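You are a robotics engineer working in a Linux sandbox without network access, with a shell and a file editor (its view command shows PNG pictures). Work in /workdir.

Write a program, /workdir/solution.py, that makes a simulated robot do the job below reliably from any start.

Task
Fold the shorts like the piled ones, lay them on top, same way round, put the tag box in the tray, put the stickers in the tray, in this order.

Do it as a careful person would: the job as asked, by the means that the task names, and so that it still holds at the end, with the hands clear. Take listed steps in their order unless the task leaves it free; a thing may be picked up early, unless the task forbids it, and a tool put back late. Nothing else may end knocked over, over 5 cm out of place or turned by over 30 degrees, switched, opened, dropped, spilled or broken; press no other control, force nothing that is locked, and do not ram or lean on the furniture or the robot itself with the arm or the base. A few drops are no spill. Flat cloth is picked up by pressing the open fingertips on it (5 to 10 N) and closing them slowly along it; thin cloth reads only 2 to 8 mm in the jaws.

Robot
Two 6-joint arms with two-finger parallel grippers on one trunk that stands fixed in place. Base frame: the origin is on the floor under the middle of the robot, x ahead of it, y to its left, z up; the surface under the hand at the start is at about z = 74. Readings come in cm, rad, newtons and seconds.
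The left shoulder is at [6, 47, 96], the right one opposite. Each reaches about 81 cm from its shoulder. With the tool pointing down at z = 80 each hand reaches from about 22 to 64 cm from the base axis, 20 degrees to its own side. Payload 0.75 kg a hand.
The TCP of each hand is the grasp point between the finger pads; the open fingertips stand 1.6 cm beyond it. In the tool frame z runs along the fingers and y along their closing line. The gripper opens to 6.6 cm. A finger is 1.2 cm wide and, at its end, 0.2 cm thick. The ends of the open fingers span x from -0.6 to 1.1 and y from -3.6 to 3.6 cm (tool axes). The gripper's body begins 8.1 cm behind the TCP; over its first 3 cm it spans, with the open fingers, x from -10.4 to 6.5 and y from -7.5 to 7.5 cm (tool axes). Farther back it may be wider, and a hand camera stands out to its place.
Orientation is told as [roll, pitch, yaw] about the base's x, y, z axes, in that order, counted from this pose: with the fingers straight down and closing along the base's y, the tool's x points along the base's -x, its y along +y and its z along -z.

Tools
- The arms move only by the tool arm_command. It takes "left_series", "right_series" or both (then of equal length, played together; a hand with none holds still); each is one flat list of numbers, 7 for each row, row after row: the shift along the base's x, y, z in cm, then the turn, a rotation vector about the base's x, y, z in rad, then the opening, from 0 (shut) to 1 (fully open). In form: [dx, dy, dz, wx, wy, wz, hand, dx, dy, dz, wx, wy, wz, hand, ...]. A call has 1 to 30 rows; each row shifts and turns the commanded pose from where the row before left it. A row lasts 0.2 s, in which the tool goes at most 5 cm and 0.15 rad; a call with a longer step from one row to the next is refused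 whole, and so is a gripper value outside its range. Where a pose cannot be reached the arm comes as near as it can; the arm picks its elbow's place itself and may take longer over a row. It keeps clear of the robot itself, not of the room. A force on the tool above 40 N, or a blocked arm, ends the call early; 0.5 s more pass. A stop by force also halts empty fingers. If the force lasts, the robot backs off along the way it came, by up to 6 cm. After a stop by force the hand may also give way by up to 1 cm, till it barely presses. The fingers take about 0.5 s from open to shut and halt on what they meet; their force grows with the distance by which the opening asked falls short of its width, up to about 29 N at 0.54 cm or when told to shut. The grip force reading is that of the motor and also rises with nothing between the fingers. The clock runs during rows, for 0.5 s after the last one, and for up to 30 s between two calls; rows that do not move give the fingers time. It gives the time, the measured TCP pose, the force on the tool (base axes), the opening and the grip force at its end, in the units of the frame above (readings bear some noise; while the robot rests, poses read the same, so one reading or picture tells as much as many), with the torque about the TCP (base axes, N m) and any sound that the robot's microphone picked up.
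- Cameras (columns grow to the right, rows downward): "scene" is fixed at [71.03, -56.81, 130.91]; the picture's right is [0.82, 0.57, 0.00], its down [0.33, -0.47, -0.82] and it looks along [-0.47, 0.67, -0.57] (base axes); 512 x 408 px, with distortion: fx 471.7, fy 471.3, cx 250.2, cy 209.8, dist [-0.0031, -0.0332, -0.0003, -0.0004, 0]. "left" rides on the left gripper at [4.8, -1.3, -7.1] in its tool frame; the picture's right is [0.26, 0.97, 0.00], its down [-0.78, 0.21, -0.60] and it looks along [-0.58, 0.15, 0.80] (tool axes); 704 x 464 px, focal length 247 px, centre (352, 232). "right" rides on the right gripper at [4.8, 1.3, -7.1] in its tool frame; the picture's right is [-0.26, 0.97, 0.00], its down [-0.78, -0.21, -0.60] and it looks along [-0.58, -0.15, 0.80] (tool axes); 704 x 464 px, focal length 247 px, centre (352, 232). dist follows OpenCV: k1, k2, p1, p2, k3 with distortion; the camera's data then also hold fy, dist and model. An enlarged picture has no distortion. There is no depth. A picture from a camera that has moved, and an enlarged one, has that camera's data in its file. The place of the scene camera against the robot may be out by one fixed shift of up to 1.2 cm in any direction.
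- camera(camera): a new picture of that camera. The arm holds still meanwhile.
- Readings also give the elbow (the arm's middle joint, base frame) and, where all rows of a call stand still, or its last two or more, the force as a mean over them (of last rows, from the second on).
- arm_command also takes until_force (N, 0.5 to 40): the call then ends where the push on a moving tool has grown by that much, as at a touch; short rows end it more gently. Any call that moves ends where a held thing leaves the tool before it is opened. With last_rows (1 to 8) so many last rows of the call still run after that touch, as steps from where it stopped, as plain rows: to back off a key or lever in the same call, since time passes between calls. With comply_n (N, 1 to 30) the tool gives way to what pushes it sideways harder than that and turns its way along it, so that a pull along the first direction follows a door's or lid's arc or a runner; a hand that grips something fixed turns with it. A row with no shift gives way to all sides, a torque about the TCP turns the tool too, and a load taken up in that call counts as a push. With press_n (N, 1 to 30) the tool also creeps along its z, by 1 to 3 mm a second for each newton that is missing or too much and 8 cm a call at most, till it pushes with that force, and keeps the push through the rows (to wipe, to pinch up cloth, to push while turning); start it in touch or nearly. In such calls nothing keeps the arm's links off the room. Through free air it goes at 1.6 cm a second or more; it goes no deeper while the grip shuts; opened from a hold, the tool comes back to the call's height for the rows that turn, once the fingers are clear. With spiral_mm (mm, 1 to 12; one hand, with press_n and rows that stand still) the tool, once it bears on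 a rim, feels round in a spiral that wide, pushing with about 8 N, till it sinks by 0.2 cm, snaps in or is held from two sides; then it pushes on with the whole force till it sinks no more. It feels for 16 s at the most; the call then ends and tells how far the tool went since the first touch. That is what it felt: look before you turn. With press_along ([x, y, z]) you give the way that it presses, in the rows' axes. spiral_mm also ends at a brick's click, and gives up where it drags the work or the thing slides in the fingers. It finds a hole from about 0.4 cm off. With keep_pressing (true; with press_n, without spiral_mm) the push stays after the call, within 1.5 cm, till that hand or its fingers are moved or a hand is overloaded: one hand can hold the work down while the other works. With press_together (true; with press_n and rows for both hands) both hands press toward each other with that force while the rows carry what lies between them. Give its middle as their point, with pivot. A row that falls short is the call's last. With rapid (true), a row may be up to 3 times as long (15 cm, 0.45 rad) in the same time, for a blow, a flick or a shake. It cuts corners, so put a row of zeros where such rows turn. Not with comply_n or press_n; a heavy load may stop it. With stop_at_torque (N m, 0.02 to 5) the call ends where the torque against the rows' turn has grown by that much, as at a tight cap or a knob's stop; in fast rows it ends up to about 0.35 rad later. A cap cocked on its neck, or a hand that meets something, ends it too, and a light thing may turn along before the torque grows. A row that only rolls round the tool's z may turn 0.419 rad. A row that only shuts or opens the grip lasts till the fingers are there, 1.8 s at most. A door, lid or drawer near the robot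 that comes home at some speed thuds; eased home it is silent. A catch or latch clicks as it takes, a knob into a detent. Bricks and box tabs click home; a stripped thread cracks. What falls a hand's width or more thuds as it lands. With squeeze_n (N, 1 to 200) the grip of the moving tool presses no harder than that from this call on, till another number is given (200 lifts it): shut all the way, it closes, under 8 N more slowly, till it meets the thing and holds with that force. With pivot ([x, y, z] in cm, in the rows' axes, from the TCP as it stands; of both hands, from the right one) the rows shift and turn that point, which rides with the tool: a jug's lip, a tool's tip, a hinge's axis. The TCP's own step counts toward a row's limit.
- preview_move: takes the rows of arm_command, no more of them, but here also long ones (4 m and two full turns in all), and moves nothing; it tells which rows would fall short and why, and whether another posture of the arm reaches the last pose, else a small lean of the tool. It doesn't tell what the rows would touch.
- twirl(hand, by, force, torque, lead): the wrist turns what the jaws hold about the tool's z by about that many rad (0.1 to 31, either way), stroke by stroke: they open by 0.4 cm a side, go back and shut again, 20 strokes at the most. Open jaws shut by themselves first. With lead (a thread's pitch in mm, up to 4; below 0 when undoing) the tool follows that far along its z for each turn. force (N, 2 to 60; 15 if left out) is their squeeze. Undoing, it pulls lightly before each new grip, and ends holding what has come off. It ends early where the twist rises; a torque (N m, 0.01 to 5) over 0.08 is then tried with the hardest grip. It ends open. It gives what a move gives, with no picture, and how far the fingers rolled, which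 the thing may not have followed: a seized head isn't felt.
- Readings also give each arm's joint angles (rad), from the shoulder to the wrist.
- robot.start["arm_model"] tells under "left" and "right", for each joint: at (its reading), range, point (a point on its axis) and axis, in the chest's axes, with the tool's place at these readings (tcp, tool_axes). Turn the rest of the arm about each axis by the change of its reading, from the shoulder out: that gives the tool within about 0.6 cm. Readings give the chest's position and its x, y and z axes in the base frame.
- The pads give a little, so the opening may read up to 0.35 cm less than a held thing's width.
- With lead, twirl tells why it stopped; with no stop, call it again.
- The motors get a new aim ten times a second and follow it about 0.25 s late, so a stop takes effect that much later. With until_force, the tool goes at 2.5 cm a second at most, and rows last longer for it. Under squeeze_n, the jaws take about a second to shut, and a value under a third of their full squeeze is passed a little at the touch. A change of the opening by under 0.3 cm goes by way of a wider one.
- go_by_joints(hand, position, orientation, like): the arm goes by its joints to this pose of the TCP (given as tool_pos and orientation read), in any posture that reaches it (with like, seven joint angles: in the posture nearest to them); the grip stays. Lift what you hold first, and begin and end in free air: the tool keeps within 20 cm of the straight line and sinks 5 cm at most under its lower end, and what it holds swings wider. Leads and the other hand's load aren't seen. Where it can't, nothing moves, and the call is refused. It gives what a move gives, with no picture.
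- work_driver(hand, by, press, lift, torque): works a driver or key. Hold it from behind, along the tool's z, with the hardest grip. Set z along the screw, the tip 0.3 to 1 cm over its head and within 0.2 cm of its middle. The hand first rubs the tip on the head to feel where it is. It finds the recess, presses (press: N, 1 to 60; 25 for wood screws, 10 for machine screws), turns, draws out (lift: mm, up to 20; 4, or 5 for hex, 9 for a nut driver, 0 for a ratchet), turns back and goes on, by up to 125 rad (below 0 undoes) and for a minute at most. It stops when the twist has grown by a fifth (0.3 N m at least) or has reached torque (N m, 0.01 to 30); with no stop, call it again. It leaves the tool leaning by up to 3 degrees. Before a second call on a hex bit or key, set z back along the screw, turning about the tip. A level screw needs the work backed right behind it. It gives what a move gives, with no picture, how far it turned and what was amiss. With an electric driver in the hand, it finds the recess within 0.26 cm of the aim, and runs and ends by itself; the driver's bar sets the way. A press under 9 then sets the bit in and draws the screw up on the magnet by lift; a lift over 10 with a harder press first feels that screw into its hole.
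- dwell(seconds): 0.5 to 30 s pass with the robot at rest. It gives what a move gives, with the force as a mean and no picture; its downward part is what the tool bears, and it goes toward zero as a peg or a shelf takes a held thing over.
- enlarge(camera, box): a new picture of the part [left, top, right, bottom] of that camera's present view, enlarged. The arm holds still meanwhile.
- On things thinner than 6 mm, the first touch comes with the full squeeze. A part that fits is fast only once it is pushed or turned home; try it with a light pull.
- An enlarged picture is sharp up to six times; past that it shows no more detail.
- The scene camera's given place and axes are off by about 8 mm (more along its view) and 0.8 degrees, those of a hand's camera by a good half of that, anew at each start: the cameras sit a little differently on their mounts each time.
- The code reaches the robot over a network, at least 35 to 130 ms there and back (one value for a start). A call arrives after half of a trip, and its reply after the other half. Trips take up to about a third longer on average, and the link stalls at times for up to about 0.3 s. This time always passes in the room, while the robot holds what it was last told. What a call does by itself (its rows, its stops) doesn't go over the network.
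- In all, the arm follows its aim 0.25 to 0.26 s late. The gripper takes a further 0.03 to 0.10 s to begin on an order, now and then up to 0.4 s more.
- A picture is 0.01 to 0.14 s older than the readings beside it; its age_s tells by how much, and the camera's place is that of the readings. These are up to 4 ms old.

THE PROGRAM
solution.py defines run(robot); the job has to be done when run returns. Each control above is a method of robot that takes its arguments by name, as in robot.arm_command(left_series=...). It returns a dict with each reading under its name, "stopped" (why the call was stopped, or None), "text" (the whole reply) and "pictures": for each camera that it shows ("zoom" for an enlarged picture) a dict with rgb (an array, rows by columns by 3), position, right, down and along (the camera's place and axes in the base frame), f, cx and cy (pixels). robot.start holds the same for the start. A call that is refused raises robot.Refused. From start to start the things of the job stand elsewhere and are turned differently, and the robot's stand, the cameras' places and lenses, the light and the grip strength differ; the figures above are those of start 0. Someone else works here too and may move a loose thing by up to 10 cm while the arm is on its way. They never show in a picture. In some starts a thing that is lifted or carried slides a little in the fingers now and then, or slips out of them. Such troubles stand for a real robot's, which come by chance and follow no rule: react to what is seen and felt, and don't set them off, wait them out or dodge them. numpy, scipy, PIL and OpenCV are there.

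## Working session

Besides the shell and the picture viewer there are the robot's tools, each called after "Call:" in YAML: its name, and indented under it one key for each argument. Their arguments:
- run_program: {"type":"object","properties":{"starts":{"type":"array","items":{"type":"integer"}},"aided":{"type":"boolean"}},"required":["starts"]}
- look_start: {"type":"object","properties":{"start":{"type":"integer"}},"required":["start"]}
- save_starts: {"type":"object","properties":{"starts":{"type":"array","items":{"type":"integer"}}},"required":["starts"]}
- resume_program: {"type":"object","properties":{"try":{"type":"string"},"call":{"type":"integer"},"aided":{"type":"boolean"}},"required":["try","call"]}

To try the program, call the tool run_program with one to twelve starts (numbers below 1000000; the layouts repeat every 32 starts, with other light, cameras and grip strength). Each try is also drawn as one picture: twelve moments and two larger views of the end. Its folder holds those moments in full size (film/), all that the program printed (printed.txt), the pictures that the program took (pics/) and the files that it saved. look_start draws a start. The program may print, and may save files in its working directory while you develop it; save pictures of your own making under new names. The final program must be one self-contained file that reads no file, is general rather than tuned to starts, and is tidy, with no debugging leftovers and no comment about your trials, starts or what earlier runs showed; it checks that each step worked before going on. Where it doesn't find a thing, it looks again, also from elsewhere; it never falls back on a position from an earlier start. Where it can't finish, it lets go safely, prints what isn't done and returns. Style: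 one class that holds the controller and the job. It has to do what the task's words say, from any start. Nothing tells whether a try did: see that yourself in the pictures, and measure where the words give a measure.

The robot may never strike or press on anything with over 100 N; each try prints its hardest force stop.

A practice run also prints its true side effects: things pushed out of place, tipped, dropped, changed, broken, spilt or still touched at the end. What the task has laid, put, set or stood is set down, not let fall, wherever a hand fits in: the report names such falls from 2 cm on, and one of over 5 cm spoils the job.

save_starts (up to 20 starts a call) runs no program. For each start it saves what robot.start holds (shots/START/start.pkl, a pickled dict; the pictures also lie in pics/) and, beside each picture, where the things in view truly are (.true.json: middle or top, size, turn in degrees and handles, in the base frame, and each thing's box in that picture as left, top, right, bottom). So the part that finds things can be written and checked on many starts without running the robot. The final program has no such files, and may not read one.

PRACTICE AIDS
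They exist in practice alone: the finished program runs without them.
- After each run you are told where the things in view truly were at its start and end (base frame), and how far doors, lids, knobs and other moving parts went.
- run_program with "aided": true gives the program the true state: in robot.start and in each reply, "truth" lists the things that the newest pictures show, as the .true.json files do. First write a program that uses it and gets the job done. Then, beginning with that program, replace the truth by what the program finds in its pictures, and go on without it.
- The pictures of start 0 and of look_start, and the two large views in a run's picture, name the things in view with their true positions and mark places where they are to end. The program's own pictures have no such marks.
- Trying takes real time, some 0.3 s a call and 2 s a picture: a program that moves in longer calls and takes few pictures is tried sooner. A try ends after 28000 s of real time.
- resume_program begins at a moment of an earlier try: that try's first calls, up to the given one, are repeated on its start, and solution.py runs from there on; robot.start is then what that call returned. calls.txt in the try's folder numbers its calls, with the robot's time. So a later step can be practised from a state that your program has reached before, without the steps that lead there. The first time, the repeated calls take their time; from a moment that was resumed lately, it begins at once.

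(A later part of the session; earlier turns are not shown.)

View /workdir/view/t.png

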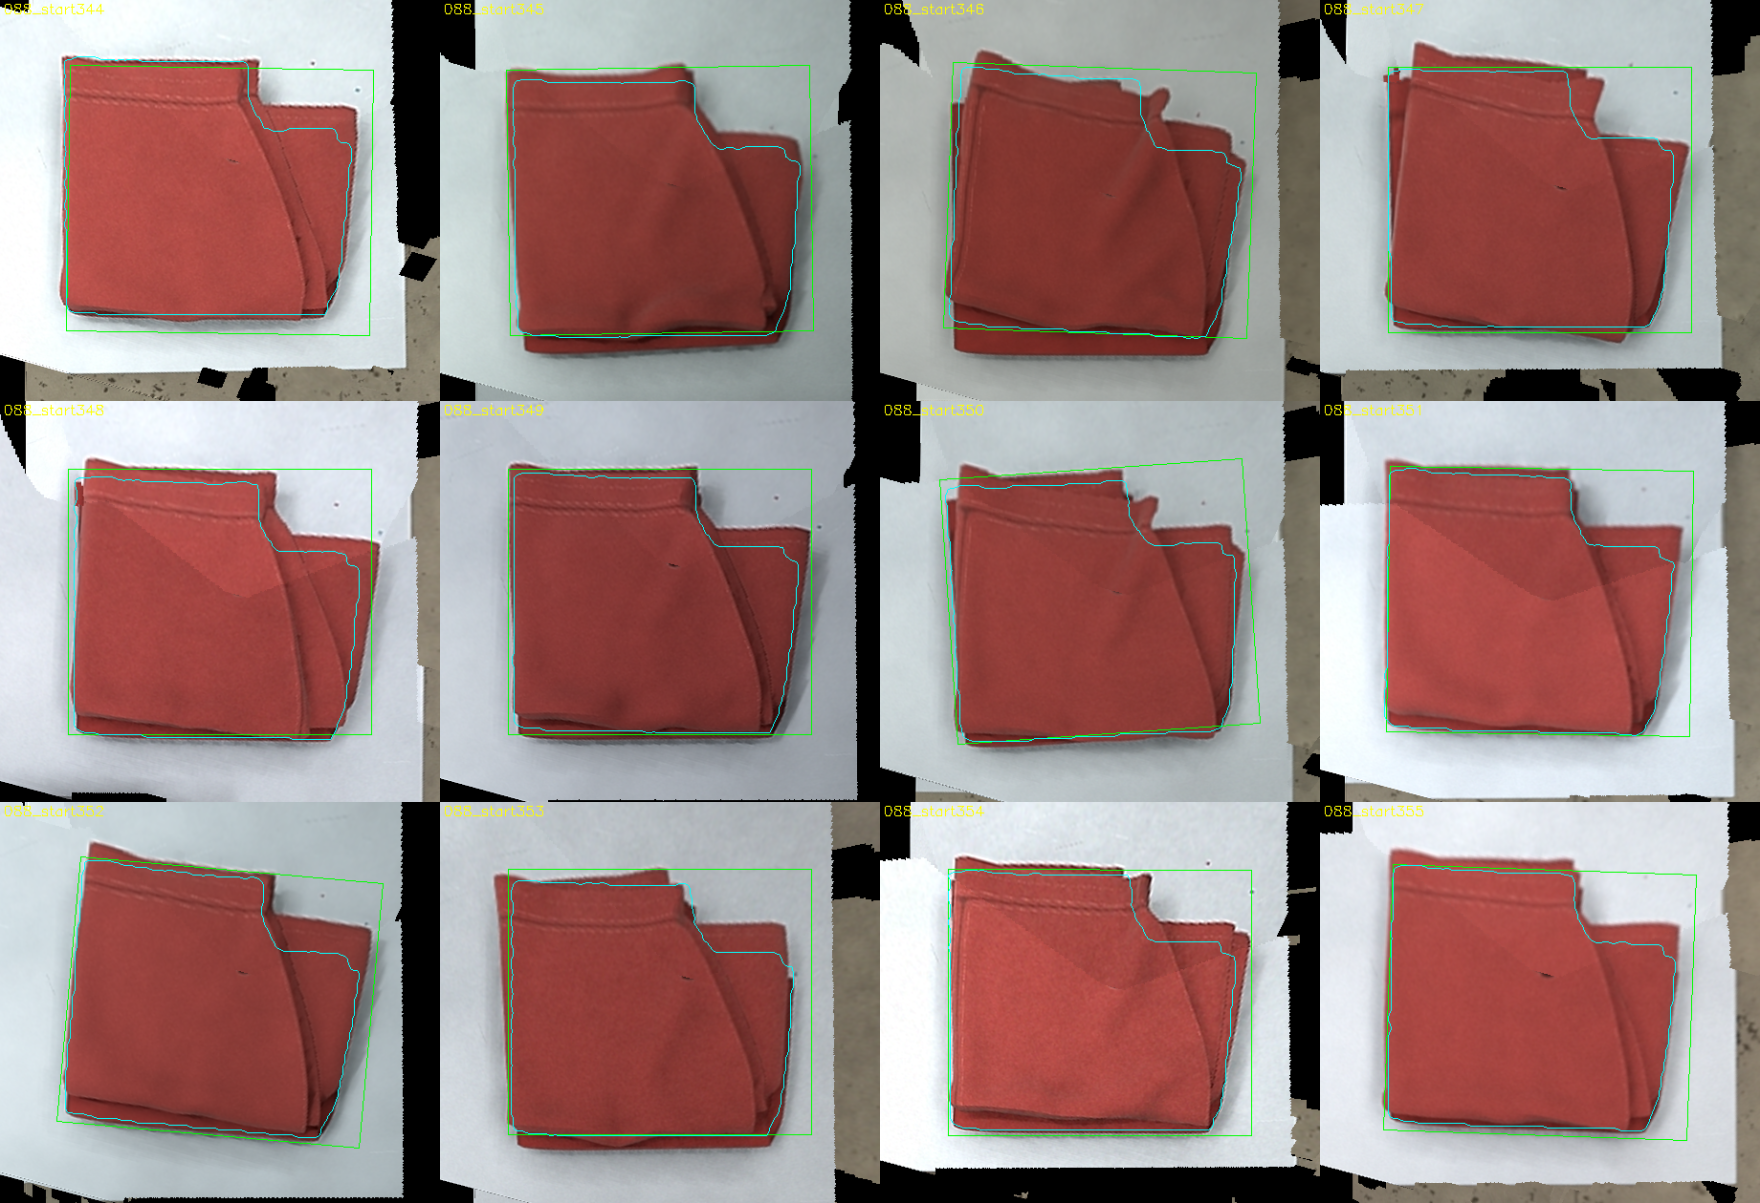

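```bash
cd /workdir && cmp solution.py final_086.py && echo same && wc solution.py && ls && ls src && cat ends.py una.py | head -150
```

```text
same
 1126  6525 58919 solution.py
__pycache__
all.sh
astat.py
base.py
bstat.py
cal.py
cal2.py
cal3.py
cal4.py
cal5.py
calA.pkl
chk.py
defl.py
det1.py
det2.py
det3.py
dev.py
dstat.py
e1.py
e2.py
e3.py
e4.py
e5.py
e6.py
e7.py
e8.py
e9.py
ed.py
ends.py
fin.py
final_040.py
final_067.py
final_077.py
final_078.py
final_086.py
final_candidate.py
gap.py
gfit.py
halves.py
hem.py
hs.py
hz.py
last.py
lastv.py
lib.py
mk.py
mk2.py
mk3.py
mont.py
nfit.pkl
nfit.py
off.py
one.sh
outline.npy
pics
piles.pkl
pre.py
pv.py
pz.py
rep.py
res.py
room.py
runs
seat.npy
seat.py
shots
sl.py
solution.py
sq.py
src
src_v27
src_v36
src_v38
src_v40
src_v45
src_v47
src_v64
src_v78
st2.py
stages.py
start0
sumfold.py
t1.py
t2.py
tile.py
tk.pkl
tk.py
tk2.py
tk3.py
una.py
ust.py
v11.sh
var.sh
view
x1.py
x10.py
x11.py
x2.py
x3.py
x4.py
x5.py
x6.py
x7.py
x8.py
x9.py
xfit.py
yfit.py
zs.py
a_core.py
b_vision.py
c_survey.py
d_fold.py
e_stack.py
f_tray.py
z_end.py
# hem0, hem1, waist0, waist1, neck (x y), copied from the replies
ENDS={
'040_start101':"46.7 -86.1 49.0 -89.0 57.3 -78.3 54.0 -77.7 57.1 -59.2",
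'040_start102':"47.0 -93.5 47.3 -94.7 54.3 -82.6 52.6 -81.5 53.2 -63.2",
'040_start103':"49.0 -87.7 50.9 -88.3 57.7 -75.8 54.0 -75.2 54.5 -56.8",
'040_start104':"41.8 -98.1 42.8 -96.0 49.5 -85.3 47.9 -88.0 48.5 -69.4",
'040_start105':"52.1 -81.1 51.5 -83.2 57.5 -72.1 55.1 -72.4 58.3 -53.9",
'040_start106':"49.1 -96.7 49.6 -97.8 56.6 -85.9 54.0 -87.1 54.8 -68.8",
'040_start107':"40.4 -88.6 42.1 -92.0 51.7 -80.8 50.0 -79.2 53.1 -61.3",
'040_start108':"47.6 -95.3 49.5 -96.6 54.6 -84.9 52.6 -85.6 53.0 -66.6",
'040_start109':"43.6 -93.8 45.3 -94.9 52.4 -84.1 50.3 -82.8 52.2 -64.8",
'040_start110':"51.5 -100.4 53.4 -100.4 58.9 -87.1 56.2 -87.8 53.9 -69.7",
'040_start111':"48.3 -101.5 49.1 -102.8 56.0 -91.1 54.1 -91.5 55.6 -72.7",
'040_start113':"55.0 -95.9 56.4 -95.9 61.1 -86.2 58.3 -88.1 59.3 -69.2",
'067_start128':"47.2 -88.0 48.1 -89.1 56.5 -78.2 54.9 -77.1 57.5 -58.6",
'067_start129':"53.4 -94.8 64.5 -96.3 72.5 -84.0 63.5 -89.7 70.1 -71.9",
'067_start130':"48.5 -81.7 49.6 -81.9 57.6 -70.7 55.7 -72.0 57.7 -53.0",
'067_start131':"46.0 -87.2 46.9 -88.0 54.9 -77.0 53.3 -76.4 55.5 -57.6",
'067_start132':"50.1 -86.8 50.6 -89.6 57.7 -78.2 55.9 -77.4 58.6 -59.0",
'067_start133':"49.0 -87.0 49.4 -89.1 55.9 -78.3 53.6 -77.0 56.4 -58.7",
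'067_start134':"45.4 -93.0 47.8 -95.7 54.4 -84.4 51.9 -83.1 54.3 -64.8",
'067_start135':"45.6 -86.6 48.5 -88.7 56.4 -75.9 54.4 -75.8 54.0 -56.8",
'067_start136':"42.3 -98.1 43.0 -96.3 47.8 -85.0 45.6 -87.9 47.2 -69.2",
'067_start137':"50.4 -82.0 50.2 -82.4 58.2 -70.1 56.1 -72.7 58.2 -53.2",
'067_start138':"47.8 -98.9 49.5 -98.0 57.0 -85.0 54.8 -87.3 55.0 -67.8",
'067_start139':"41.5 -87.9 45.1 -90.2 52.0 -79.8 50.4 -78.9 53.4 -60.4",
'077_start140':"47.6 -96.9 48.6 -98.4 54.8 -86.0 52.7 -85.5 52.9 -66.6",
'077_start141':"43.3 -94.6 45.9 -95.7 52.0 -84.6 50.2 -82.4 51.9 -64.8",
'077_start142':"49.2 -101.6 52.5 -100.5 57.1 -88.1 55.2 -89.0 53.7 -70.0",
'077_start143':"47.2 -102.9 47.9 -101.4 55.4 -90.6 54.0 -92.2 55.2 -73.4",
'077_start144':"39.5 -99.1 40.7 -97.2 49.7 -86.3 47.7 -88.6 50.6 -69.6",
'077_start145':"50.3 -94.8 52.7 -99.8 59.8 -88.4 58.0 -86.8 59.3 -68.8",
'077_start146':"42.7 -93.7 45.2 -93.3 53.7 -81.5 50.4 -83.2 53.7 -64.1",
'077_start147':"50.6 -93.4 51.7 -94.1 58.3 -82.3 56.1 -82.6 57.3 -63.1",
'077_start148':"44.9 -87.7 45.9 -88.8 54.7 -77.9 52.8 -77.5 55.8 -58.6",
'077_start149':"49.9 -81.6 50.3 -82.8 57.2 -69.6 55.2 -70.6 54.8 -51.2",
'077_start150':"43.8 -98.2 44.7 -96.6 52.6 -85.2 50.6 -87.6 52.8 -68.6",
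'077_start151':"52.3 -83.1 53.5 -83.3 60.4 -70.8 59.6 -72.7 59.8 -53.2",
'078_start152':"46.0 -97.7 48.5 -98.5 55.0 -86.2 52.7 -87.2 54.9 -68.3",
'078_start153':"54.2 -86.9 57.9 -92.5 65.0 -81.8 61.0 -81.1 63.9 -63.2",
'078_start154':"47.9 -103.5 49.6 -103.5 56.7 -92.4 54.5 -93.0 56.5 -74.3",
'078_start155':"49.3 -88.1 50.6 -88.5 59.0 -76.8 57.0 -78.6 58.4 -59.3",
'078_start156':"43.2 -79.8 44.1 -81.8 51.2 -70.5 49.5 -70.0 50.7 -51.2",
'078_start157':"51.9 -91.1 53.9 -92.1 61.7 -81.0 60.7 -79.7 61.6 -61.3",
'078_start158':"48.8 -101.8 50.8 -101.6 55.8 -88.7 54.1 -90.7 53.6 -71.6",
'078_start159':"48.2 -92.2 48.8 -92.9 55.3 -80.7 53.2 -80.1 54.4 -61.5",
'078_start160':"45.2 -87.0 47.4 -89.7 56.0 -78.0 54.0 -77.0 57.3 -58.8",
'078_start161':"56.9 -93.4 60.9 -94.8 68.7 -84.2 66.7 -82.6 68.4 -65.0",
'078_start162':"48.8 -81.5 50.6 -81.0 58.2 -70.1 56.8 -71.0 57.5 -51.8",
'078_start163':"45.2 -88.1 45.4 -89.4 54.5 -78.8 52.4 -78.1 56.2 -59.6",
'086_start320':"45.8 -86.3 49.0 -88.8 55.4 -78.7 53.6 -76.2 57.8 -59.3",
'086_start321':"57.5 -91.4 60.9 -91.8 67.8 -79.6 65.1 -79.7 65.1 -60.8",
'086_start322':"50.3 -81.8 52.0 -80.4 58.7 -68.4 56.8 -71.3 57.9 -51.9",
'086_start323':"47.1 -85.9 47.6 -87.8 54.6 -76.6 52.9 -75.7 55.5 -57.1",
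'086_start324':"48.5 -85.5 50.3 -88.9 58.1 -77.7 55.8 -77.1 59.8 -58.8",
'086_start325':"47.7 -88.1 51.0 -88.0 56.8 -77.3 55.1 -76.9 58.0 -58.0",
'086_start326':"47.9 -94.3 48.8 -94.4 55.9 -82.4 54.0 -82.7 55.1 -63.5",
'086_start327':"49.7 -87.4 50.5 -88.2 56.9 -76.6 55.3 -75.6 55.4 -57.1",
'086_start328':"42.6 -97.0 43.6 -95.9 50.4 -83.4 48.7 -86.3 48.4 -67.1",
'086_start329':"50.1 -80.4 51.5 -82.9 58.7 -71.9 57.4 -71.1 60.0 -52.5",
'086_start330':"48.2 -97.2 50.6 -97.4 57.4 -84.7 55.3 -86.3 55.3 -66.7",
'086_start331':"44.4 -86.9 46.1 -88.8 52.9 -77.0 51.0 -76.5 52.7 -57.8",
'087_start332':"50.0 -94.6 51.7 -96.2 55.5 -84.9 52.7 -85.7 53.9 -66.3",
'087_start333':"44.7 -94.3 46.6 -94.9 52.2 -84.2 50.2 -82.8 52.4 -64.5",
'087_start334':"50.9 -100.9 51.6 -101.3 55.5 -89.0 53.9 -89.2 52.4 -69.9",
'087_start335':"48.6 -101.0 50.7 -101.0 56.3 -88.9 54.5 -90.5 55.4 -71.7",
'087_start336':"39.4 -98.0 40.2 -97.0 49.3 -86.5 47.2 -88.8 51.3 -70.1",
'087_start337':"54.8 -97.9 55.6 -97.9 62.3 -86.1 59.2 -87.9 61.1 -68.9",
'087_start338':"46.3 -89.9 47.8 -91.7 54.8 -80.3 52.7 -80.0 54.0 -61.1",
'087_start339':"51.9 -92.8 54.1 -92.3 57.3 -82.2 55.6 -81.5 58.2 -62.9",
'087_start340':"48.2 -85.5 47.4 -87.7 54.5 -76.8 52.7 -75.4 55.9 -57.3",
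'087_start341':"53.2 -81.6 53.7 -80.2 57.4 -69.4 55.9 -72.3 56.8 -53.7",
'087_start342':"44.8 -97.8 45.9 -95.6 51.6 -85.6 49.3 -88.1 52.9 -69.3",
'087_start343':"53.7 -82.8 54.5 -81.8 61.8 -70.7 60.0 -73.6 62.0 -55.1",
'088_start344':"46.5 -96.7 48.8 -98.4 53.9 -87.9 52.3 -85.5 54.1 -68.1",
'088_start345':"55.3 -91.0 57.8 -91.9 65.5 -80.5 64.5 -79.0 64.3 -60.8",
'088_start346':"49.1 -102.9 51.7 -102.2 59.1 -90.7 55.4 -95.0 59.2 -76.9",
'088_start347':"49.4 -88.9 49.6 -89.5 57.9 -79.0 55.2 -80.2 59.5 -61.6",
'088_start348':"43.5 -80.2 44.7 -83.2 52.1 -72.1 49.8 -70.3 52.7 -52.4",
'088_start349':"53.6 -90.9 54.8 -91.8 62.0 -80.2 60.6 -79.1 61.3 -60.5",
'088_start350':"48.8 -102.3 50.7 -101.3 57.1 -90.0 53.1 -93.5 55.5 -74.8",
'088_start351':"48.5 -92.3 49.3 -92.3 55.9 -80.8 53.8 -80.6 56.0 -61.8",
'088_start352':"48.5 -88.7 50.3 -89.0 56.0 -78.6 54.6 -77.3 58.2 -59.3",
'088_start353':"59.4 -90.9 61.1 -92.4 67.5 -79.5 64.2 -80.7 64.4 -61.8",
'088_start354':"51.0 -82.9 51.7 -81.1 58.1 -69.6 56.6 -72.1 58.1 -53.6",
'088_start355':"46.8 -85.4 48.2 -87.0 55.5 -76.1 53.5 -76.2 55.9 -56.9",
}
from off import *
import os
from ends import ENDS
np.set_printoptions(precision=1)
PILES=pickle.load(open('piles.pkl','rb'))
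def load(name):
    k=int(name.split('start')[1]);j=FoldingJob(Rb(k));V=[];base={h:j.reading(h) for h in HANDS};j.reply=dict(j.reply);n=0
    for f in sorted(glob.glob(f'runs/{name}/pics/*.png')):
        h=f[:-4].split('_')[-1]
        if h not in HANDS: continue
        v={a:np.array(b) if isinstance(b,list) else b for a,b in json.load(open(f[:-4]+'.json')).items()};v['rgb']=cv2.imread(f)[...,::-1].copy()
        p=j.robot.start['pictures'][h];t,R=base[h];A=lambda q:np.array([q['right'],q['down'],q['along']]).T;D=Rotation.from_matrix(A(v)@A(p).T)
        j.reply.update({h+'_tool_pos':v['position']+D.apply(t-p['position']),h+'_orientation':(D*R).as_euler('xyz'),h+'_gripper_width':6.6*(len(V)<2 or len(V)%2)})
        V.append(dict(j.snap(h,v),file=f))
    for h in HANDS: j.find_mount(h,V[:20])
    j.calibrate(V[:20]);R=[v for v in V[20:] if v['hand']=='right'];j.W=[R[i:i+4] for i in range(0,len(R),4)];j.V=V
    P=PILES[k%32][0];j.true=np.r_[P['centre'][:2],P['yaw']+90];j.pile_height=3.3
    o=j.cloth_near(V[12:14]+j.W[0],2.8,j.true[:2]);j.pile,j.pile_size=j.boxed(o);j.pile_shape=relative(j.pile,o)
    return j
def one(name):
    j=load(name);W=j.W[-1];im,px=ortho(j,[W[i] for i in(2,3,0,1)],j.true,(42,46),4,10,name)
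    cv2.polylines(im,[px(place(j.true,np.array([[1,1],[1,-1],[-1,-1],[-1,1]])*[13.9,15.85]))],True,(0,255,0),1)
    cv2.polylines(im,[px(place(j.pile,j.pile_shape))],True,(255,255,0),1)
    own=relative(j.pile,j.cloth_near(W,4.3,j.pile[:2]));o=[name,'seen overhang far/left/near/right',np.r_[own.max(0),-own.min(0)]-np.tile(j.pile_size/2,2)]
    if name in ENDS:
        E=np.array(ENDS[name].split(),float).reshape(-1,2);c=relative(j.true,E);o+=['true far/left/right',np.r_[c.max(0),-c[:,1].min()]-[13.9,15.85,15.85]]
    print(*o,flush=True);return im
if __name__=='__main__':
    import multiprocessing as mp
    N=[d[5:] for r in sys.argv[1:] for d in sorted(glob.glob(f'runs/{r}*'))]
    tile([one(n) for n in N],'view/t.png',min(len(N),4 if len(N)>10 else 5),440 if len(N)>10 else 380)
```

```bash
cd /workdir && sed -n 1,520p solution.py
```

```text
"""Fold the shorts like the piled ones, stack them, then put the tag box and stickers in the tray.

Lengths are in cm and angles in degrees unless noted. Hand poses are those of the fingertips.
"""
import cv2
import numpy as np
from scipy import ndimage, optimize
from scipy.spatial import cKDTree
from scipy.spatial.transform import Rotation

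HANDS = ("left", "right")
UP = np.array([0.0, 0.0, 1.0])
TIP = 1.6                       # fingertips beyond the TCP
FULL_WIDTH = 6.6                # jaws wide open
ROW_LIMITS = (4.9, 0.147)       # longest shift and turn (rad) of a row
NEAREST = 27.0                  # least x at which a low hand is clear of the robot's bench
FARTHEST = 95.0                 # greatest x at which cloth is slid sideways
LAST_PULL = 1.3                 # end of the way onto the pile that is gone by sight
MOST_OVERHANG = 3.5             # what a neat pile allows, plus the error of sight
HIDDEN, BARE, CLOTH, TRAY = range(4)  # pixel labels
CELL = 0.25                     # side of a cell of the top view
MAP_X = np.arange(0, 110, CELL)
MAP_Y = np.arange(-125, 75, CELL)
# Spread of an arm's unknown errors: six joint zeros, its base's place, its camera's turn and place.
ERROR_SPREAD = np.r_[np.radians([0.8, 0.6, 0.6, 3, 1.5, 3]), [0.5] * 3, np.radians([0.4] * 3), [0.15] * 3]
SIZES = {"tag box": (7.0, 4.5, 2.8), "stickers": (5.4, 5.4, 2.6)}
TRAY_RIM, TRAY_FLOOR = 4.0, 0.4


def attitude(yaw=0.0, lean=0.0, bank=0.0):
    """Fingers down, closing across the direction `yaw` and leaning toward it; `bank` raises the left one."""
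    return Rotation.from_euler("ZXY", [yaw, bank, -lean], degrees=True)


def pointing(turn):
    return turn.apply(-UP)


def heading(yaw):
    return np.array([np.cos(np.radians(yaw)), np.sin(np.radians(yaw))])


def bearing(vector):
    return float(np.degrees(np.arctan2(vector[1], vector[0])))


def wrap(angle, period=360):
    return (angle + period / 2) % period - period / 2


def place(pose, points):
    """Table coordinates of points given in the plane frame pose = (x, y, yaw)."""
    return np.asarray(points, float) @ np.array([heading(pose[2]), heading(pose[2] + 90)]) + pose[:2]


def relative(pose, points):
    """The inverse of place."""
    return (np.asarray(points, float) - pose[:2]) @ np.array([heading(pose[2]), heading(pose[2] + 90)]).T


def farthest(points, direction):
    return points[np.argmax(points @ direction)]


def centroid(outline):
    moments = cv2.moments(outline.astype(np.float32))
    return np.array([moments["m10"], moments["m01"]]) / moments["m00"]


def normals(outline, span=3):
    """Outward normals of a counter-clockwise outline."""
    along = np.roll(outline, -span, 0) - np.roll(outline, span, 0)
    return along[:, ::-1] * [1, -1] / (np.linalg.norm(along, axis=1, keepdims=True) + 1e-9)


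class FoldingJob:
    """The controller of both arms, the vision and the steps of the job."""

    def __init__(self, robot):
        self.robot = robot
        self.reply = robot.start
        self.table = 74.0
        self.errors = {hand: np.zeros(len(ERROR_SPREAD)) for hand in HANDS}
        self.shoulder, self.aim, self.goal, self.opening = {}, {}, {}, {}
        for hand in HANDS:
            model = robot.start["arm_model"][hand]
            joints = np.array([model["point"][i] for i in (1, 3, 5)] + [model["tcp"]])
            self.shoulder[hand] = joints[0] + robot.start["chest position"]
            self.upper_arm, self.forearm, self.wrist_length = np.linalg.norm(np.diff(joints, axis=0), axis=1)
            self.opening[hand] = min(1.0, robot.start[hand + "_gripper_width"] / FULL_WIDTH)
            self.take_up(hand)

    # ------------------------------------------------------------------ kinematics

    def posture(self, hand, tcp, turn):
        """The places of the elbow and the wrist for a pose of the TCP."""
        wrist = tcp - self.wrist_length * pointing(turn)
        span = wrist - self.shoulder[hand]
        length = np.linalg.norm(span)
        cosine = (self.upper_arm ** 2 + length ** 2 - self.forearm ** 2) / (2 * self.upper_arm * length)
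        rise = np.arcsin(span[2] / length) + np.arccos(min(cosine, 1.0))
        upper = np.r_[heading(bearing(span)) * np.cos(rise), np.sin(rise)]
        return self.shoulder[hand] + self.upper_arm * upper, wrist

    def reaches(self, hand, tip, turn):
        """Whether the pose leaves the shoulder, elbow and wrist joints some room."""
        high = tip[2] > self.table + 30
        tcp, turn = self.corrected(hand, tip - TIP * pointing(turn), turn, -1)
        elbow, wrist = self.posture(hand, tcp, turn)
        return (np.linalg.norm(wrist - self.shoulder[hand]) < self.upper_arm + self.forearm - (2.5 if high else 0.8)
                and elbow[2] - self.shoulder[hand][2] > self.upper_arm * np.sin(0.21)
                and (wrist - elbow) @ pointing(turn) > self.forearm * np.cos(2.1))

    def outward(self, hand, point):
        return bearing(np.asarray(point[:2]) - self.shoulder[hand][:2])

    def distance(self, hand, point):
        return np.linalg.norm(np.asarray(point[:2]) - self.shoulder[hand][:2])

    def tilts(self, hand, point):
        """Ever larger turns that lean the fingers away from the shoulder."""
        axis = np.r_[heading(self.outward(hand, point) - 90), 0]
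        return (Rotation.from_rotvec(np.radians(lean) * axis) for lean in range(75))

    def leaned(self, hand, tip, turn):
        """The attitude, leaned as far as reaching the place needs."""
        for tilt in self.tilts(hand, tip):
            if self.reaches(hand, tip, tilt * turn):
                return tilt * turn
        raise RuntimeError(f"the {hand} hand cannot reach {np.round(tip)}")

    def level_pose(self, hand, tip, yaw, least=0, bank=0):
        """The yaw nearest to a given one, and the least lean, to press on a place with both fingertips."""
        outward = self.outward(hand, tip)
        sign = 1 if abs(wrap(yaw - outward)) < 90 else -1
        for turned in yaw + np.linspace(0, wrap(outward - yaw, 180), 16):
            for lean in range(least, 48):
                if self.reaches(hand, tip - 0.8 * UP, attitude(turned, sign * lean, bank)):
                    return turned, sign * lean
        raise RuntimeError(f"the {hand} hand cannot press at {np.round(tip)}")

    def can_press(self, hand, xy):
        yaw = self.outward(hand, xy)
        return any(self.reaches(hand, np.r_[xy, self.table], attitude(yaw, lean)) for lean in range(45))

    def spot(self, hand, xy, height, yaw, least=0):
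        tip = np.r_[xy, self.table + height]
        return tip, attitude(*self.level_pose(hand, tip, yaw, least))

    def sensitivity(self, hand, tcp, turn, point, camera=False):
        """How each of the arm's errors turns (rows 0-2) and shifts (rows 3-5) a point of the hand."""
        elbow, wrist = self.posture(hand, tcp, turn)
        shoulder, fingers = self.shoulder[hand], pointing(turn)
        across = np.r_[heading(bearing(wrist - shoulder) + 90), 0]
        forearm = (wrist - elbow) / np.linalg.norm(wrist - elbow)
        bend = np.cross(forearm, fingers)
        axes = np.array([UP, across, across, forearm, bend / np.linalg.norm(bend), fingers])
        matrix = np.zeros((6, len(ERROR_SPREAD)))
        matrix[:3, :6] = axes.T
        matrix[3:, :6] = np.cross(axes, point - np.array([shoulder, shoulder, elbow, wrist, wrist, wrist])).T
        matrix[3:, 6:9] = np.eye(3)
        if camera:
            matrix[:3, 9:12] = matrix[3:, 12:] = turn.as_matrix()
        return matrix

    def corrected(self, hand, tcp, turn, sign=1):
        """The true pose for a pose as the arm reads it; with sign -1 the other way round."""
        error = sign * self.sensitivity(hand, tcp, turn, tcp) @ self.errors[hand]
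        return tcp + error[3:], Rotation.from_rotvec(error[:3]) * turn

    def reading(self, hand):
        return (np.array(self.reply[hand + "_tool_pos"], float),
                Rotation.from_euler("xyz", self.reply[hand + "_orientation"]))

    def pose(self, hand):
        tcp, turn = self.corrected(hand, *self.reading(hand))
        return tcp + TIP * pointing(turn), turn

    def width(self, hand):
        return self.reply[hand + "_gripper_width"]

    # ------------------------------------------------------------------ motion

    def take_up(self, hand):
        """Go on from where the hand has got to."""
        self.aim[hand] = self.reading(hand)
        self.goal[hand] = self.pose(hand)

    def rows(self, hand, waypoints, step=4.0, opening=None):
        """Rows (tip, attitude, opening) from the present goal through waypoints (tip, attitude)."""
        track = []
        for (start, start_turn), (end, end_turn) in zip([self.goal[hand], *waypoints], waypoints):
            swing = (end_turn * start_turn.inv()).as_rotvec()
            count = int(max(np.linalg.norm(end - start) / step, np.linalg.norm(swing) / 0.12)) + 1
            for part in np.arange(1, count + 1) / count:
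                tip = start + (end - start) * part
                track.append((tip, self.leaned(hand, tip, Rotation.from_rotvec(swing * part) * start_turn),
                              self.opening[hand] if opening is None else opening))
        return track

    def step_to(self, hand, tip, turn):
        """The pose to command for a true pose, and the shift and turn from the present command."""
        aim = self.corrected(hand, tip - TIP * pointing(turn), turn, -1)
        return aim, np.r_[aim[0] - self.aim[hand][0], (aim[1] * self.aim[hand][1].inv()).as_rotvec()]

    def play(self, tracks, **options):
        """Send the rows of one or both hands; False if they did not all run."""
        series = {hand + "_series": [] for hand in tracks}
        total = 0
        for index in range(max(len(track) for track in tracks.values())):
            steps = {}
            for hand, track in tracks.items():
                tip, turn, self.opening[hand] = track[min(index, len(track) - 1)]
                self.goal[hand] = tip, turn
                self.aim[hand], steps[hand] = self.step_to(hand, tip, turn)
            parts = int(np.max(np.linalg.norm(np.reshape([*steps.values()], (-1, 2, 3)), axis=2) / ROW_LIMITS)) + 1
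            total += parts
            for hand, step in steps.items():
                series[hand + "_series"] += np.r_[step / parts, self.opening[hand]].tolist() * parts
        for first in range(0, total, 30):
            self.reply = self.robot.arm_command(
                **{name: numbers[7 * first:7 * (first + 30)] for name, numbers in series.items()}, **options)
            if self.reply["stopped"] or "out of reach" in self.reply["text"]:
                for hand in tracks:
                    self.take_up(hand)
                return False
        if "press_n" in options:
            for hand in tracks:
                self.aim[hand][0][2] = self.reading(hand)[0][2]
                self.goal[hand] = np.r_[self.goal[hand][0][:2], self.pose(hand)[0][2]], self.goal[hand][1]
        return True

    def possible(self, hand, tip, turn):
        """Whether the robot would take up the pose, its own body considered."""
        row = np.r_[self.step_to(hand, tip, self.leaned(hand, tip, turn))[1], self.opening[hand]].tolist()
        return "fall short" not in self.robot.preview_move(**{hand + "_series": row})["text"]

    def move(self, hand, *waypoints, step=4.0, opening=None, **options):
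        return self.play({hand: self.rows(hand, waypoints, step, opening)}, **options)

    def hold(self, hands, count, opening=None, **options):
        """Rows that stand still, to press or to work the fingers."""
        return self.play({hand: [(*self.goal[hand], self.opening[hand] if opening is None else opening)] * count
                          for hand in hands}, **options)

    def settle(self, *hands):
        """Steer out what the soft joints have fallen short by."""
        for _ in range(3):
            off = []
            for hand in hands:
                (tip, turn), (goal_tip, goal_turn) = self.pose(hand), self.goal[hand]
                shift = np.clip(tip - goal_tip, -2, 2)
                swing = np.clip((turn * goal_turn.inv()).as_rotvec(), -0.07, 0.07)
                if np.linalg.norm(shift) > 0.35 or np.linalg.norm(swing) > 0.03:
                    aim, aim_turn = self.aim[hand]
                    self.aim[hand] = aim + 0.8 * shift, Rotation.from_rotvec(0.6 * swing) * aim_turn
                    off.append(hand)
            if not off:
                return
            self.hold(off, 1)

    def change_posture(self, hand, tip, turn):
        """Go to a pose in free air by the joints, into the arm's first posture."""
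        tcp, turn = self.step_to(hand, tip, self.leaned(hand, tip, turn))[0]
        self.reply = self.robot.go_by_joints(hand=hand, position=tcp.tolist(),
                                             orientation=turn.as_euler("xyz").tolist(),
                                             like=list(self.robot.start[hand + "_joint angles"]))
        self.take_up(hand)

    def travel(self, hand, tip, turn, opening=None):
        """Go through free air, passing well above everything on the table."""
        start, start_turn = self.goal[hand]
        clear = self.table + 13
        above = np.r_[tip[:2], max(tip[2], clear)], turn
        waypoints = [(np.r_[start[:2], clear], start_turn)] if start[2] < clear else []
        if tip[2] < clear:
            waypoints.append(above)
        if not self.move(hand, *waypoints, (tip, turn), opening=opening):
            if "from this posture" in self.reply["text"] and self.goal[hand][0][2] > clear - 2:
                self.change_posture(hand, *above)
            self.move(hand, above, (tip, turn), opening=opening)

    def press(self, hands, force):
        """Press the fingertips down until they sink no more."""
        for count in (10, 5, 5, 5, 5, 5):
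            before = [self.pose(hand)[0][2] for hand in hands]
            self.hold(hands, count, press_n=force, press_along=[0, 0, -1])
            if all(z - self.pose(hand)[0][2] < 0.1 for hand, z in zip(hands, before)):
                return

    def touch_down(self, spots, opening, force):
        """Set the open fingertips of each hand on its spot (tip, attitude) and press."""
        for hand, (tip, turn) in spots.items():
            self.travel(hand, tip + 2 * UP, turn, opening)
        self.settle(*spots)
        self.press(list(spots), force)

    def gripping(self, *hands):
        return all(self.opening[hand] == 0 and self.width(hand) > 0.1 for hand in hands)

    def gather(self, hands, force):
        """Shut the pressing fingers slowly; after a stop, go on at the same place."""
        places = {hand: self.goal[hand] for hand in hands}
        for _ in range(3):
            closing = {hand: [(*self.goal[hand], self.opening[hand] * part) for part in (0.75, 0.5, 0.25, 0, 0)]
                       for hand in hands}
            if self.play(closing, press_n=force, press_along=[0, 0, -1]):
                break
            for hand, (tip, turn) in places.items():
                self.goal[hand] = np.r_[tip[:2], self.goal[hand][0][2]], turn
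                self.opening[hand] = np.clip(self.width(hand) / FULL_WIDTH, 0, 1)
            self.press(hands, force)
        self.hold(hands, 2, opening=0)

    def pinch(self, spots, opening, force):
        """Gather the cloth under each hand between its fingers; a hand that misses tries again."""
        for extra in (0, 1, 2):
            self.touch_down(spots, min(1, opening + 0.15 * extra), force + extra)
            self.gather(list(spots), force + extra)
            spots = {hand: spot for hand, spot in spots.items() if not self.gripping(hand)}
            if not spots:
                return
            self.let_go(spots)
        raise RuntimeError("the fingers got no hold of the cloth")

    def let_go(self, hands, opening=0.6, back=3.0):
        """Open, draw back along the fingers and rise."""
        self.hold(hands, 2, opening=opening)
        tracks = {}
        for hand in hands:
            tip, turn = self.goal[hand]
            free = tip - back * pointing(turn)
            tracks[hand] = self.rows(hand, [(free, turn), (free + 7 * UP, turn)], step=2)
        self.play(tracks)

    # ------------------------------------------------------------------ vision

    def snap(self, hand, picture=None):
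        """A picture of a hand's camera, with its pixels labelled and its pose's sensitivity."""
        view = dict(picture or self.robot.camera(camera=hand)["pictures"][hand], hand=hand)
        view["sensitivity"] = self.sensitivity(hand, *self.reading(hand), np.array(view["position"]), camera=True)
        view.update(tool=self.reading(hand), open=self.width(hand) > FULL_WIDTH - 0.15)
        view["smooth"] = cv2.GaussianBlur(view["rgb"].astype(np.float32), (0, 0), 0.8)
        red, green, blue = view["smooth"].transpose(2, 0, 1)
        cloth = (red - green > 0.15 * (red + green + 40)) & (green - blue < 0.5 * (red - green))
        bright = green > 0.5 * np.percentile(green, 97)
        yellow = green - blue > 0.18 * (green + blue + 60)
        view["labels"] = np.select([cloth, yellow, bright], [CLOTH, TRAY, BARE], HIDDEN).astype(np.uint8)
        return view

    def look(self, hand, xy, distance, yaw=0):
        """Two views with the fingers pointing at a place: the open ones show what the shut ones hide."""
        for tilt in self.tilts(hand, xy):
            tip, turn = np.r_[xy, self.table] + tilt.apply(distance * UP), tilt * attitude(yaw)
            if self.reaches(hand, tip, turn):
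                break
        else:
            tip, turn = np.r_[xy, self.table + distance], attitude(yaw)
        self.travel(hand, tip, turn, opening=0)
        views = [self.snap(hand)]
        self.hold([hand], 1, opening=1)
        return views + [self.snap(hand)]

    def watch(self, centre):
        """Views that together show a garment around a place."""
        side = 1 if self.outward("right", centre) > 0 else -1
        return self.look("right", centre + [2, -10 * side], 34, 75 * side) + self.look("right", centre + [-12, 2], 40)

    def camera_pose(self, view):
        """The true place of a view's camera and its axes (right, down, along)."""
        error = view["sensitivity"] @ self.errors[view["hand"]]
        axes = Rotation.from_rotvec(error[:3]).apply([view["right"], view["down"], view["along"]])
        return view["position"] + error[3:], axes

    def project(self, view, points):
        eye, axes = self.camera_pose(view)
        seen = (points - eye) @ axes.T
        return view["f"] * seen[..., :2] / np.maximum(seen[..., 2:], 1e-3) + [view["cx"] - 0.5, view["cy"] - 0.5]

    def unproject(self, view, pixels, height):
        """Where the rays through pixels meet the plane at a height above the table."""
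        eye, axes = self.camera_pose(view)
        rays = (np.asarray(pixels) + 0.5 - [view["cx"], view["cy"]]) / view["f"] @ axes[:2] + axes[2]
        return eye + rays * (self.table + height - eye[2]) / np.minimum(rays[..., 2:], -0.05)

    def top_view(self, views, height, kind=CLOTH):
        """The cells at a height that show this kind of surface in some view and another in none."""
        cells = np.stack(np.broadcast_arrays(MAP_X[None], MAP_Y[:, None], self.table + height), -1)
        labels = np.array([cv2.remap(view["labels"], np.clip(self.project(view, cells), -9, 9999).astype(np.float32),
                                     None, cv2.INTER_NEAREST) for view in views])
        mask = (labels == kind).any(0) & np.isin(labels, (kind, HIDDEN)).all(0)
        return cv2.morphologyEx(mask.astype(np.uint8), cv2.MORPH_OPEN, np.ones((3, 3), np.uint8))

    @staticmethod
    def outlines(mask):
        """Counter-clockwise outlines of the larger patches of a top view, the largest first."""
        contours = cv2.findContours(mask, cv2.RETR_EXTERNAL, cv2.CHAIN_APPROX_NONE)[0]
        found = []
        for contour in sorted(contours, key=cv2.contourArea, reverse=True):
            if cv2.contourArea(contour) * CELL ** 2 > 150:
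                line = ndimage.gaussian_filter1d(contour[::-1, 0] * CELL + [MAP_X[0], MAP_Y[0]], 1, axis=0, mode="wrap")
                found.append(line + CELL / 2 * normals(line))
        return found

    def cloth_near(self, views, height, point):
        found = self.outlines(self.top_view(views, height))
        if not found:
            raise RuntimeError("the shorts are not in sight")
        return min(found, key=lambda line: np.linalg.norm(line.mean(0) - point))

    @staticmethod
    def cloth_edges(view):
        """Pixels where cloth borders on the bare table, each with a pixel just outside it."""
        found = [np.zeros((0, 2, 2))]
        bare = (view["labels"] == BARE).astype(np.uint8)
        for contour in cv2.findContours((view["labels"] == CLOTH).astype(np.uint8), cv2.RETR_EXTERNAL,
                                        cv2.CHAIN_APPROX_NONE)[0]:
            if len(contour) > 150:
                line = ndimage.gaussian_filter1d(contour[::-1, 0].astype(float), 1.2, axis=0, mode="wrap")
                out = normals(line)
                keep = ndimage.map_coordinates(bare, (line + 4 * out).T[::-1], order=0) > 0
                found.append(np.stack([line + 0.5 * out, line + 0.5 * out + out[:, ::-1] * [-1, 1]], 1)[keep])
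        return np.concatenate(found)

    def find_mount(self, hand, views):
        """Find how far a camera sits off its given place from where it sees the fingertips' corners."""
        views = [view for view in views if view["hand"] == hand and view["open"]]
        dark = np.all([view["labels"] == HIDDEN for view in views], 0)
        fingers = np.argwhere(ndimage.binary_opening(dark, iterations=2))[:, ::-1]
        view = views[-1]
        tcp, turn = view["tool"]
        tips = tcp + turn.apply([[-0.85, side * FULL_WIDTH / 2, -TIP] for side in (-1, 1)])
        seen = []
        for tip, other in (tips, tips[::-1]):
            pixel = self.project(view, tip)
            inward = bearing(self.project(view, other) - pixel)
            side = bearing(self.project(view, tip - turn.apply([1, 0, 0])) - pixel)
            near = fingers[np.linalg.norm(fingers - pixel, axis=1) < 45]
            seen.append(farthest(near, heading(side + 45 * np.sign(wrap(inward - side)))) if len(near) else pixel)

        def misses(shift):
            self.errors[hand][-3:] = shift
            return np.r_[(self.project(view, tips) - seen).ravel(), 2 * shift]

        self.errors[hand][-3:] = optimize.least_squares(misses, np.zeros(3)).x

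    def calibrate(self, views):
        """Find the arms' errors that make the edges of the flat cloth agree between all views."""
        size = len(ERROR_SPREAD)
        edges = [(view, pixels) for view in views for pixels in [self.cloth_edges(view)] if len(pixels) > 50]
        prior = np.tile(ERROR_SPREAD, 2) ** -2.0
        assumed = np.concatenate([self.errors[hand] for hand in HANDS])
        for gate in np.geomspace(8, 0.4, 24):
            clouds = []
            for view, pixels in edges:
                eye = self.camera_pose(view)[0]
                point, ahead = self.unproject(view, pixels, 0.5).transpose(1, 0, 2)
                along = (ahead - point)[:, :2]
                out = along[:, ::-1] * [1, -1] / np.linalg.norm(along, axis=1, keepdims=True)
                ray = point - eye
                pull = np.c_[out, -(out * ray[:, :2]).sum(1) / ray[:, 2]]
                slope = np.zeros((len(point), 2 * size))
                first = HANDS.index(view["hand"]) * size
                slope[:, first:first + size] = np.c_[np.cross(ray, pull), pull] @ view["sensitivity"]
                near = np.linalg.norm(ray, axis=1) < -2.2 * ray[:, 2]
                clouds.append((np.c_[point[:, :2], 2 * gate * out][near], out[near], slope[near]))
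            misses, slopes = [], []
            for i, (keys, out, slope) in enumerate(clouds):
                tree = cKDTree(keys)
                for other_keys, _, other_slope in clouds[:i]:
                    gap, index = tree.query(other_keys[::2], distance_upper_bound=gate + 0.2)
                    hit, index = np.isfinite(gap), index[np.isfinite(gap)]
                    misses.append(((other_keys[::2][hit] - keys[index])[:, :2] * out[index]).sum(1))
                    slopes.append(other_slope[::2][hit] - slope[index])
            misses, slopes = np.concatenate(misses), np.concatenate(slopes)
            weights = 1 / (misses ** 2 + (gate / 3) ** 2) / 300
            errors = np.concatenate([self.errors[hand] for hand in HANDS])
            errors -= np.linalg.solve(slopes.T * weights @ slopes + np.diag(prior),
                                      slopes.T @ (weights * misses) + prior * (errors - assumed))
            self.errors = dict(zip(HANDS, errors.reshape(2, -1)))
        for hand in HANDS:
            tcp, turn = self.corrected(hand, *self.aim[hand])
            self.goal[hand] = tcp + TIP * pointing(turn), turn

    @staticmethod
    def register(shape, outline, pose):
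        """The plane pose near a first guess that lays a shape's outline on a seen outline."""
        pose, tree, out = np.array(pose, float), cKDTree(shape), normals(shape)
        for scale in np.geomspace(6, 0.7, 20):
            points = relative(pose, outline)
            index = tree.query(points)[1]
            misses = ((points - shape[index]) * out[index]).sum(1)
            slopes = np.c_[out[index], points[:, 0] * out[index, 1] - points[:, 1] * out[index, 0]]
            weights = 1 / np.hypot(misses, scale)
            change = np.linalg.lstsq(slopes * weights[:, None], misses * weights, rcond=None)[0]
            pose = np.r_[place(pose, change[:2]), pose[2] + np.degrees(change[2])]
        return pose, misses

    # ------------------------------------------------------------------ survey

    def park(self, hand):
        side = 1 if hand == "left" else -1
        self.travel(hand, np.array([32, 40 * side, self.table + 36]), attitude())

    def survey(self):
        """Calibrate both arms on the flat shorts, then measure the shorts and the pile."""
        views = [self.snap(hand, self.robot.start["pictures"][hand]) for hand in HANDS]
        self.park("left")
        for y in (-25, -55, 0):
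            views += self.look("right", (30, y), 44)
            found = self.outlines(self.top_view(views[-2:], 0.5))
            if found:
                break
        else:
            raise RuntimeError("no shorts were found")
        corner = np.array([found[0][:, 0].min(), (found[0][:, 1].min() + found[0][:, 1].max()) / 2])
        stations = {"right": ((12, 12, 22, 0), (30, 0, 22, 0), (24, 0, 36, -80), (24, -20, 36, 70), (8, -24, 44, 0)),
                    "left": ((4, 30, 40, 0), (20, 26, 32, -85), (8, 26, 20, -30))}
        seen = {hand: [view for ahead, aside, height, yaw in places
                       for view in self.look(hand, corner + [ahead, aside], height, yaw)]
```

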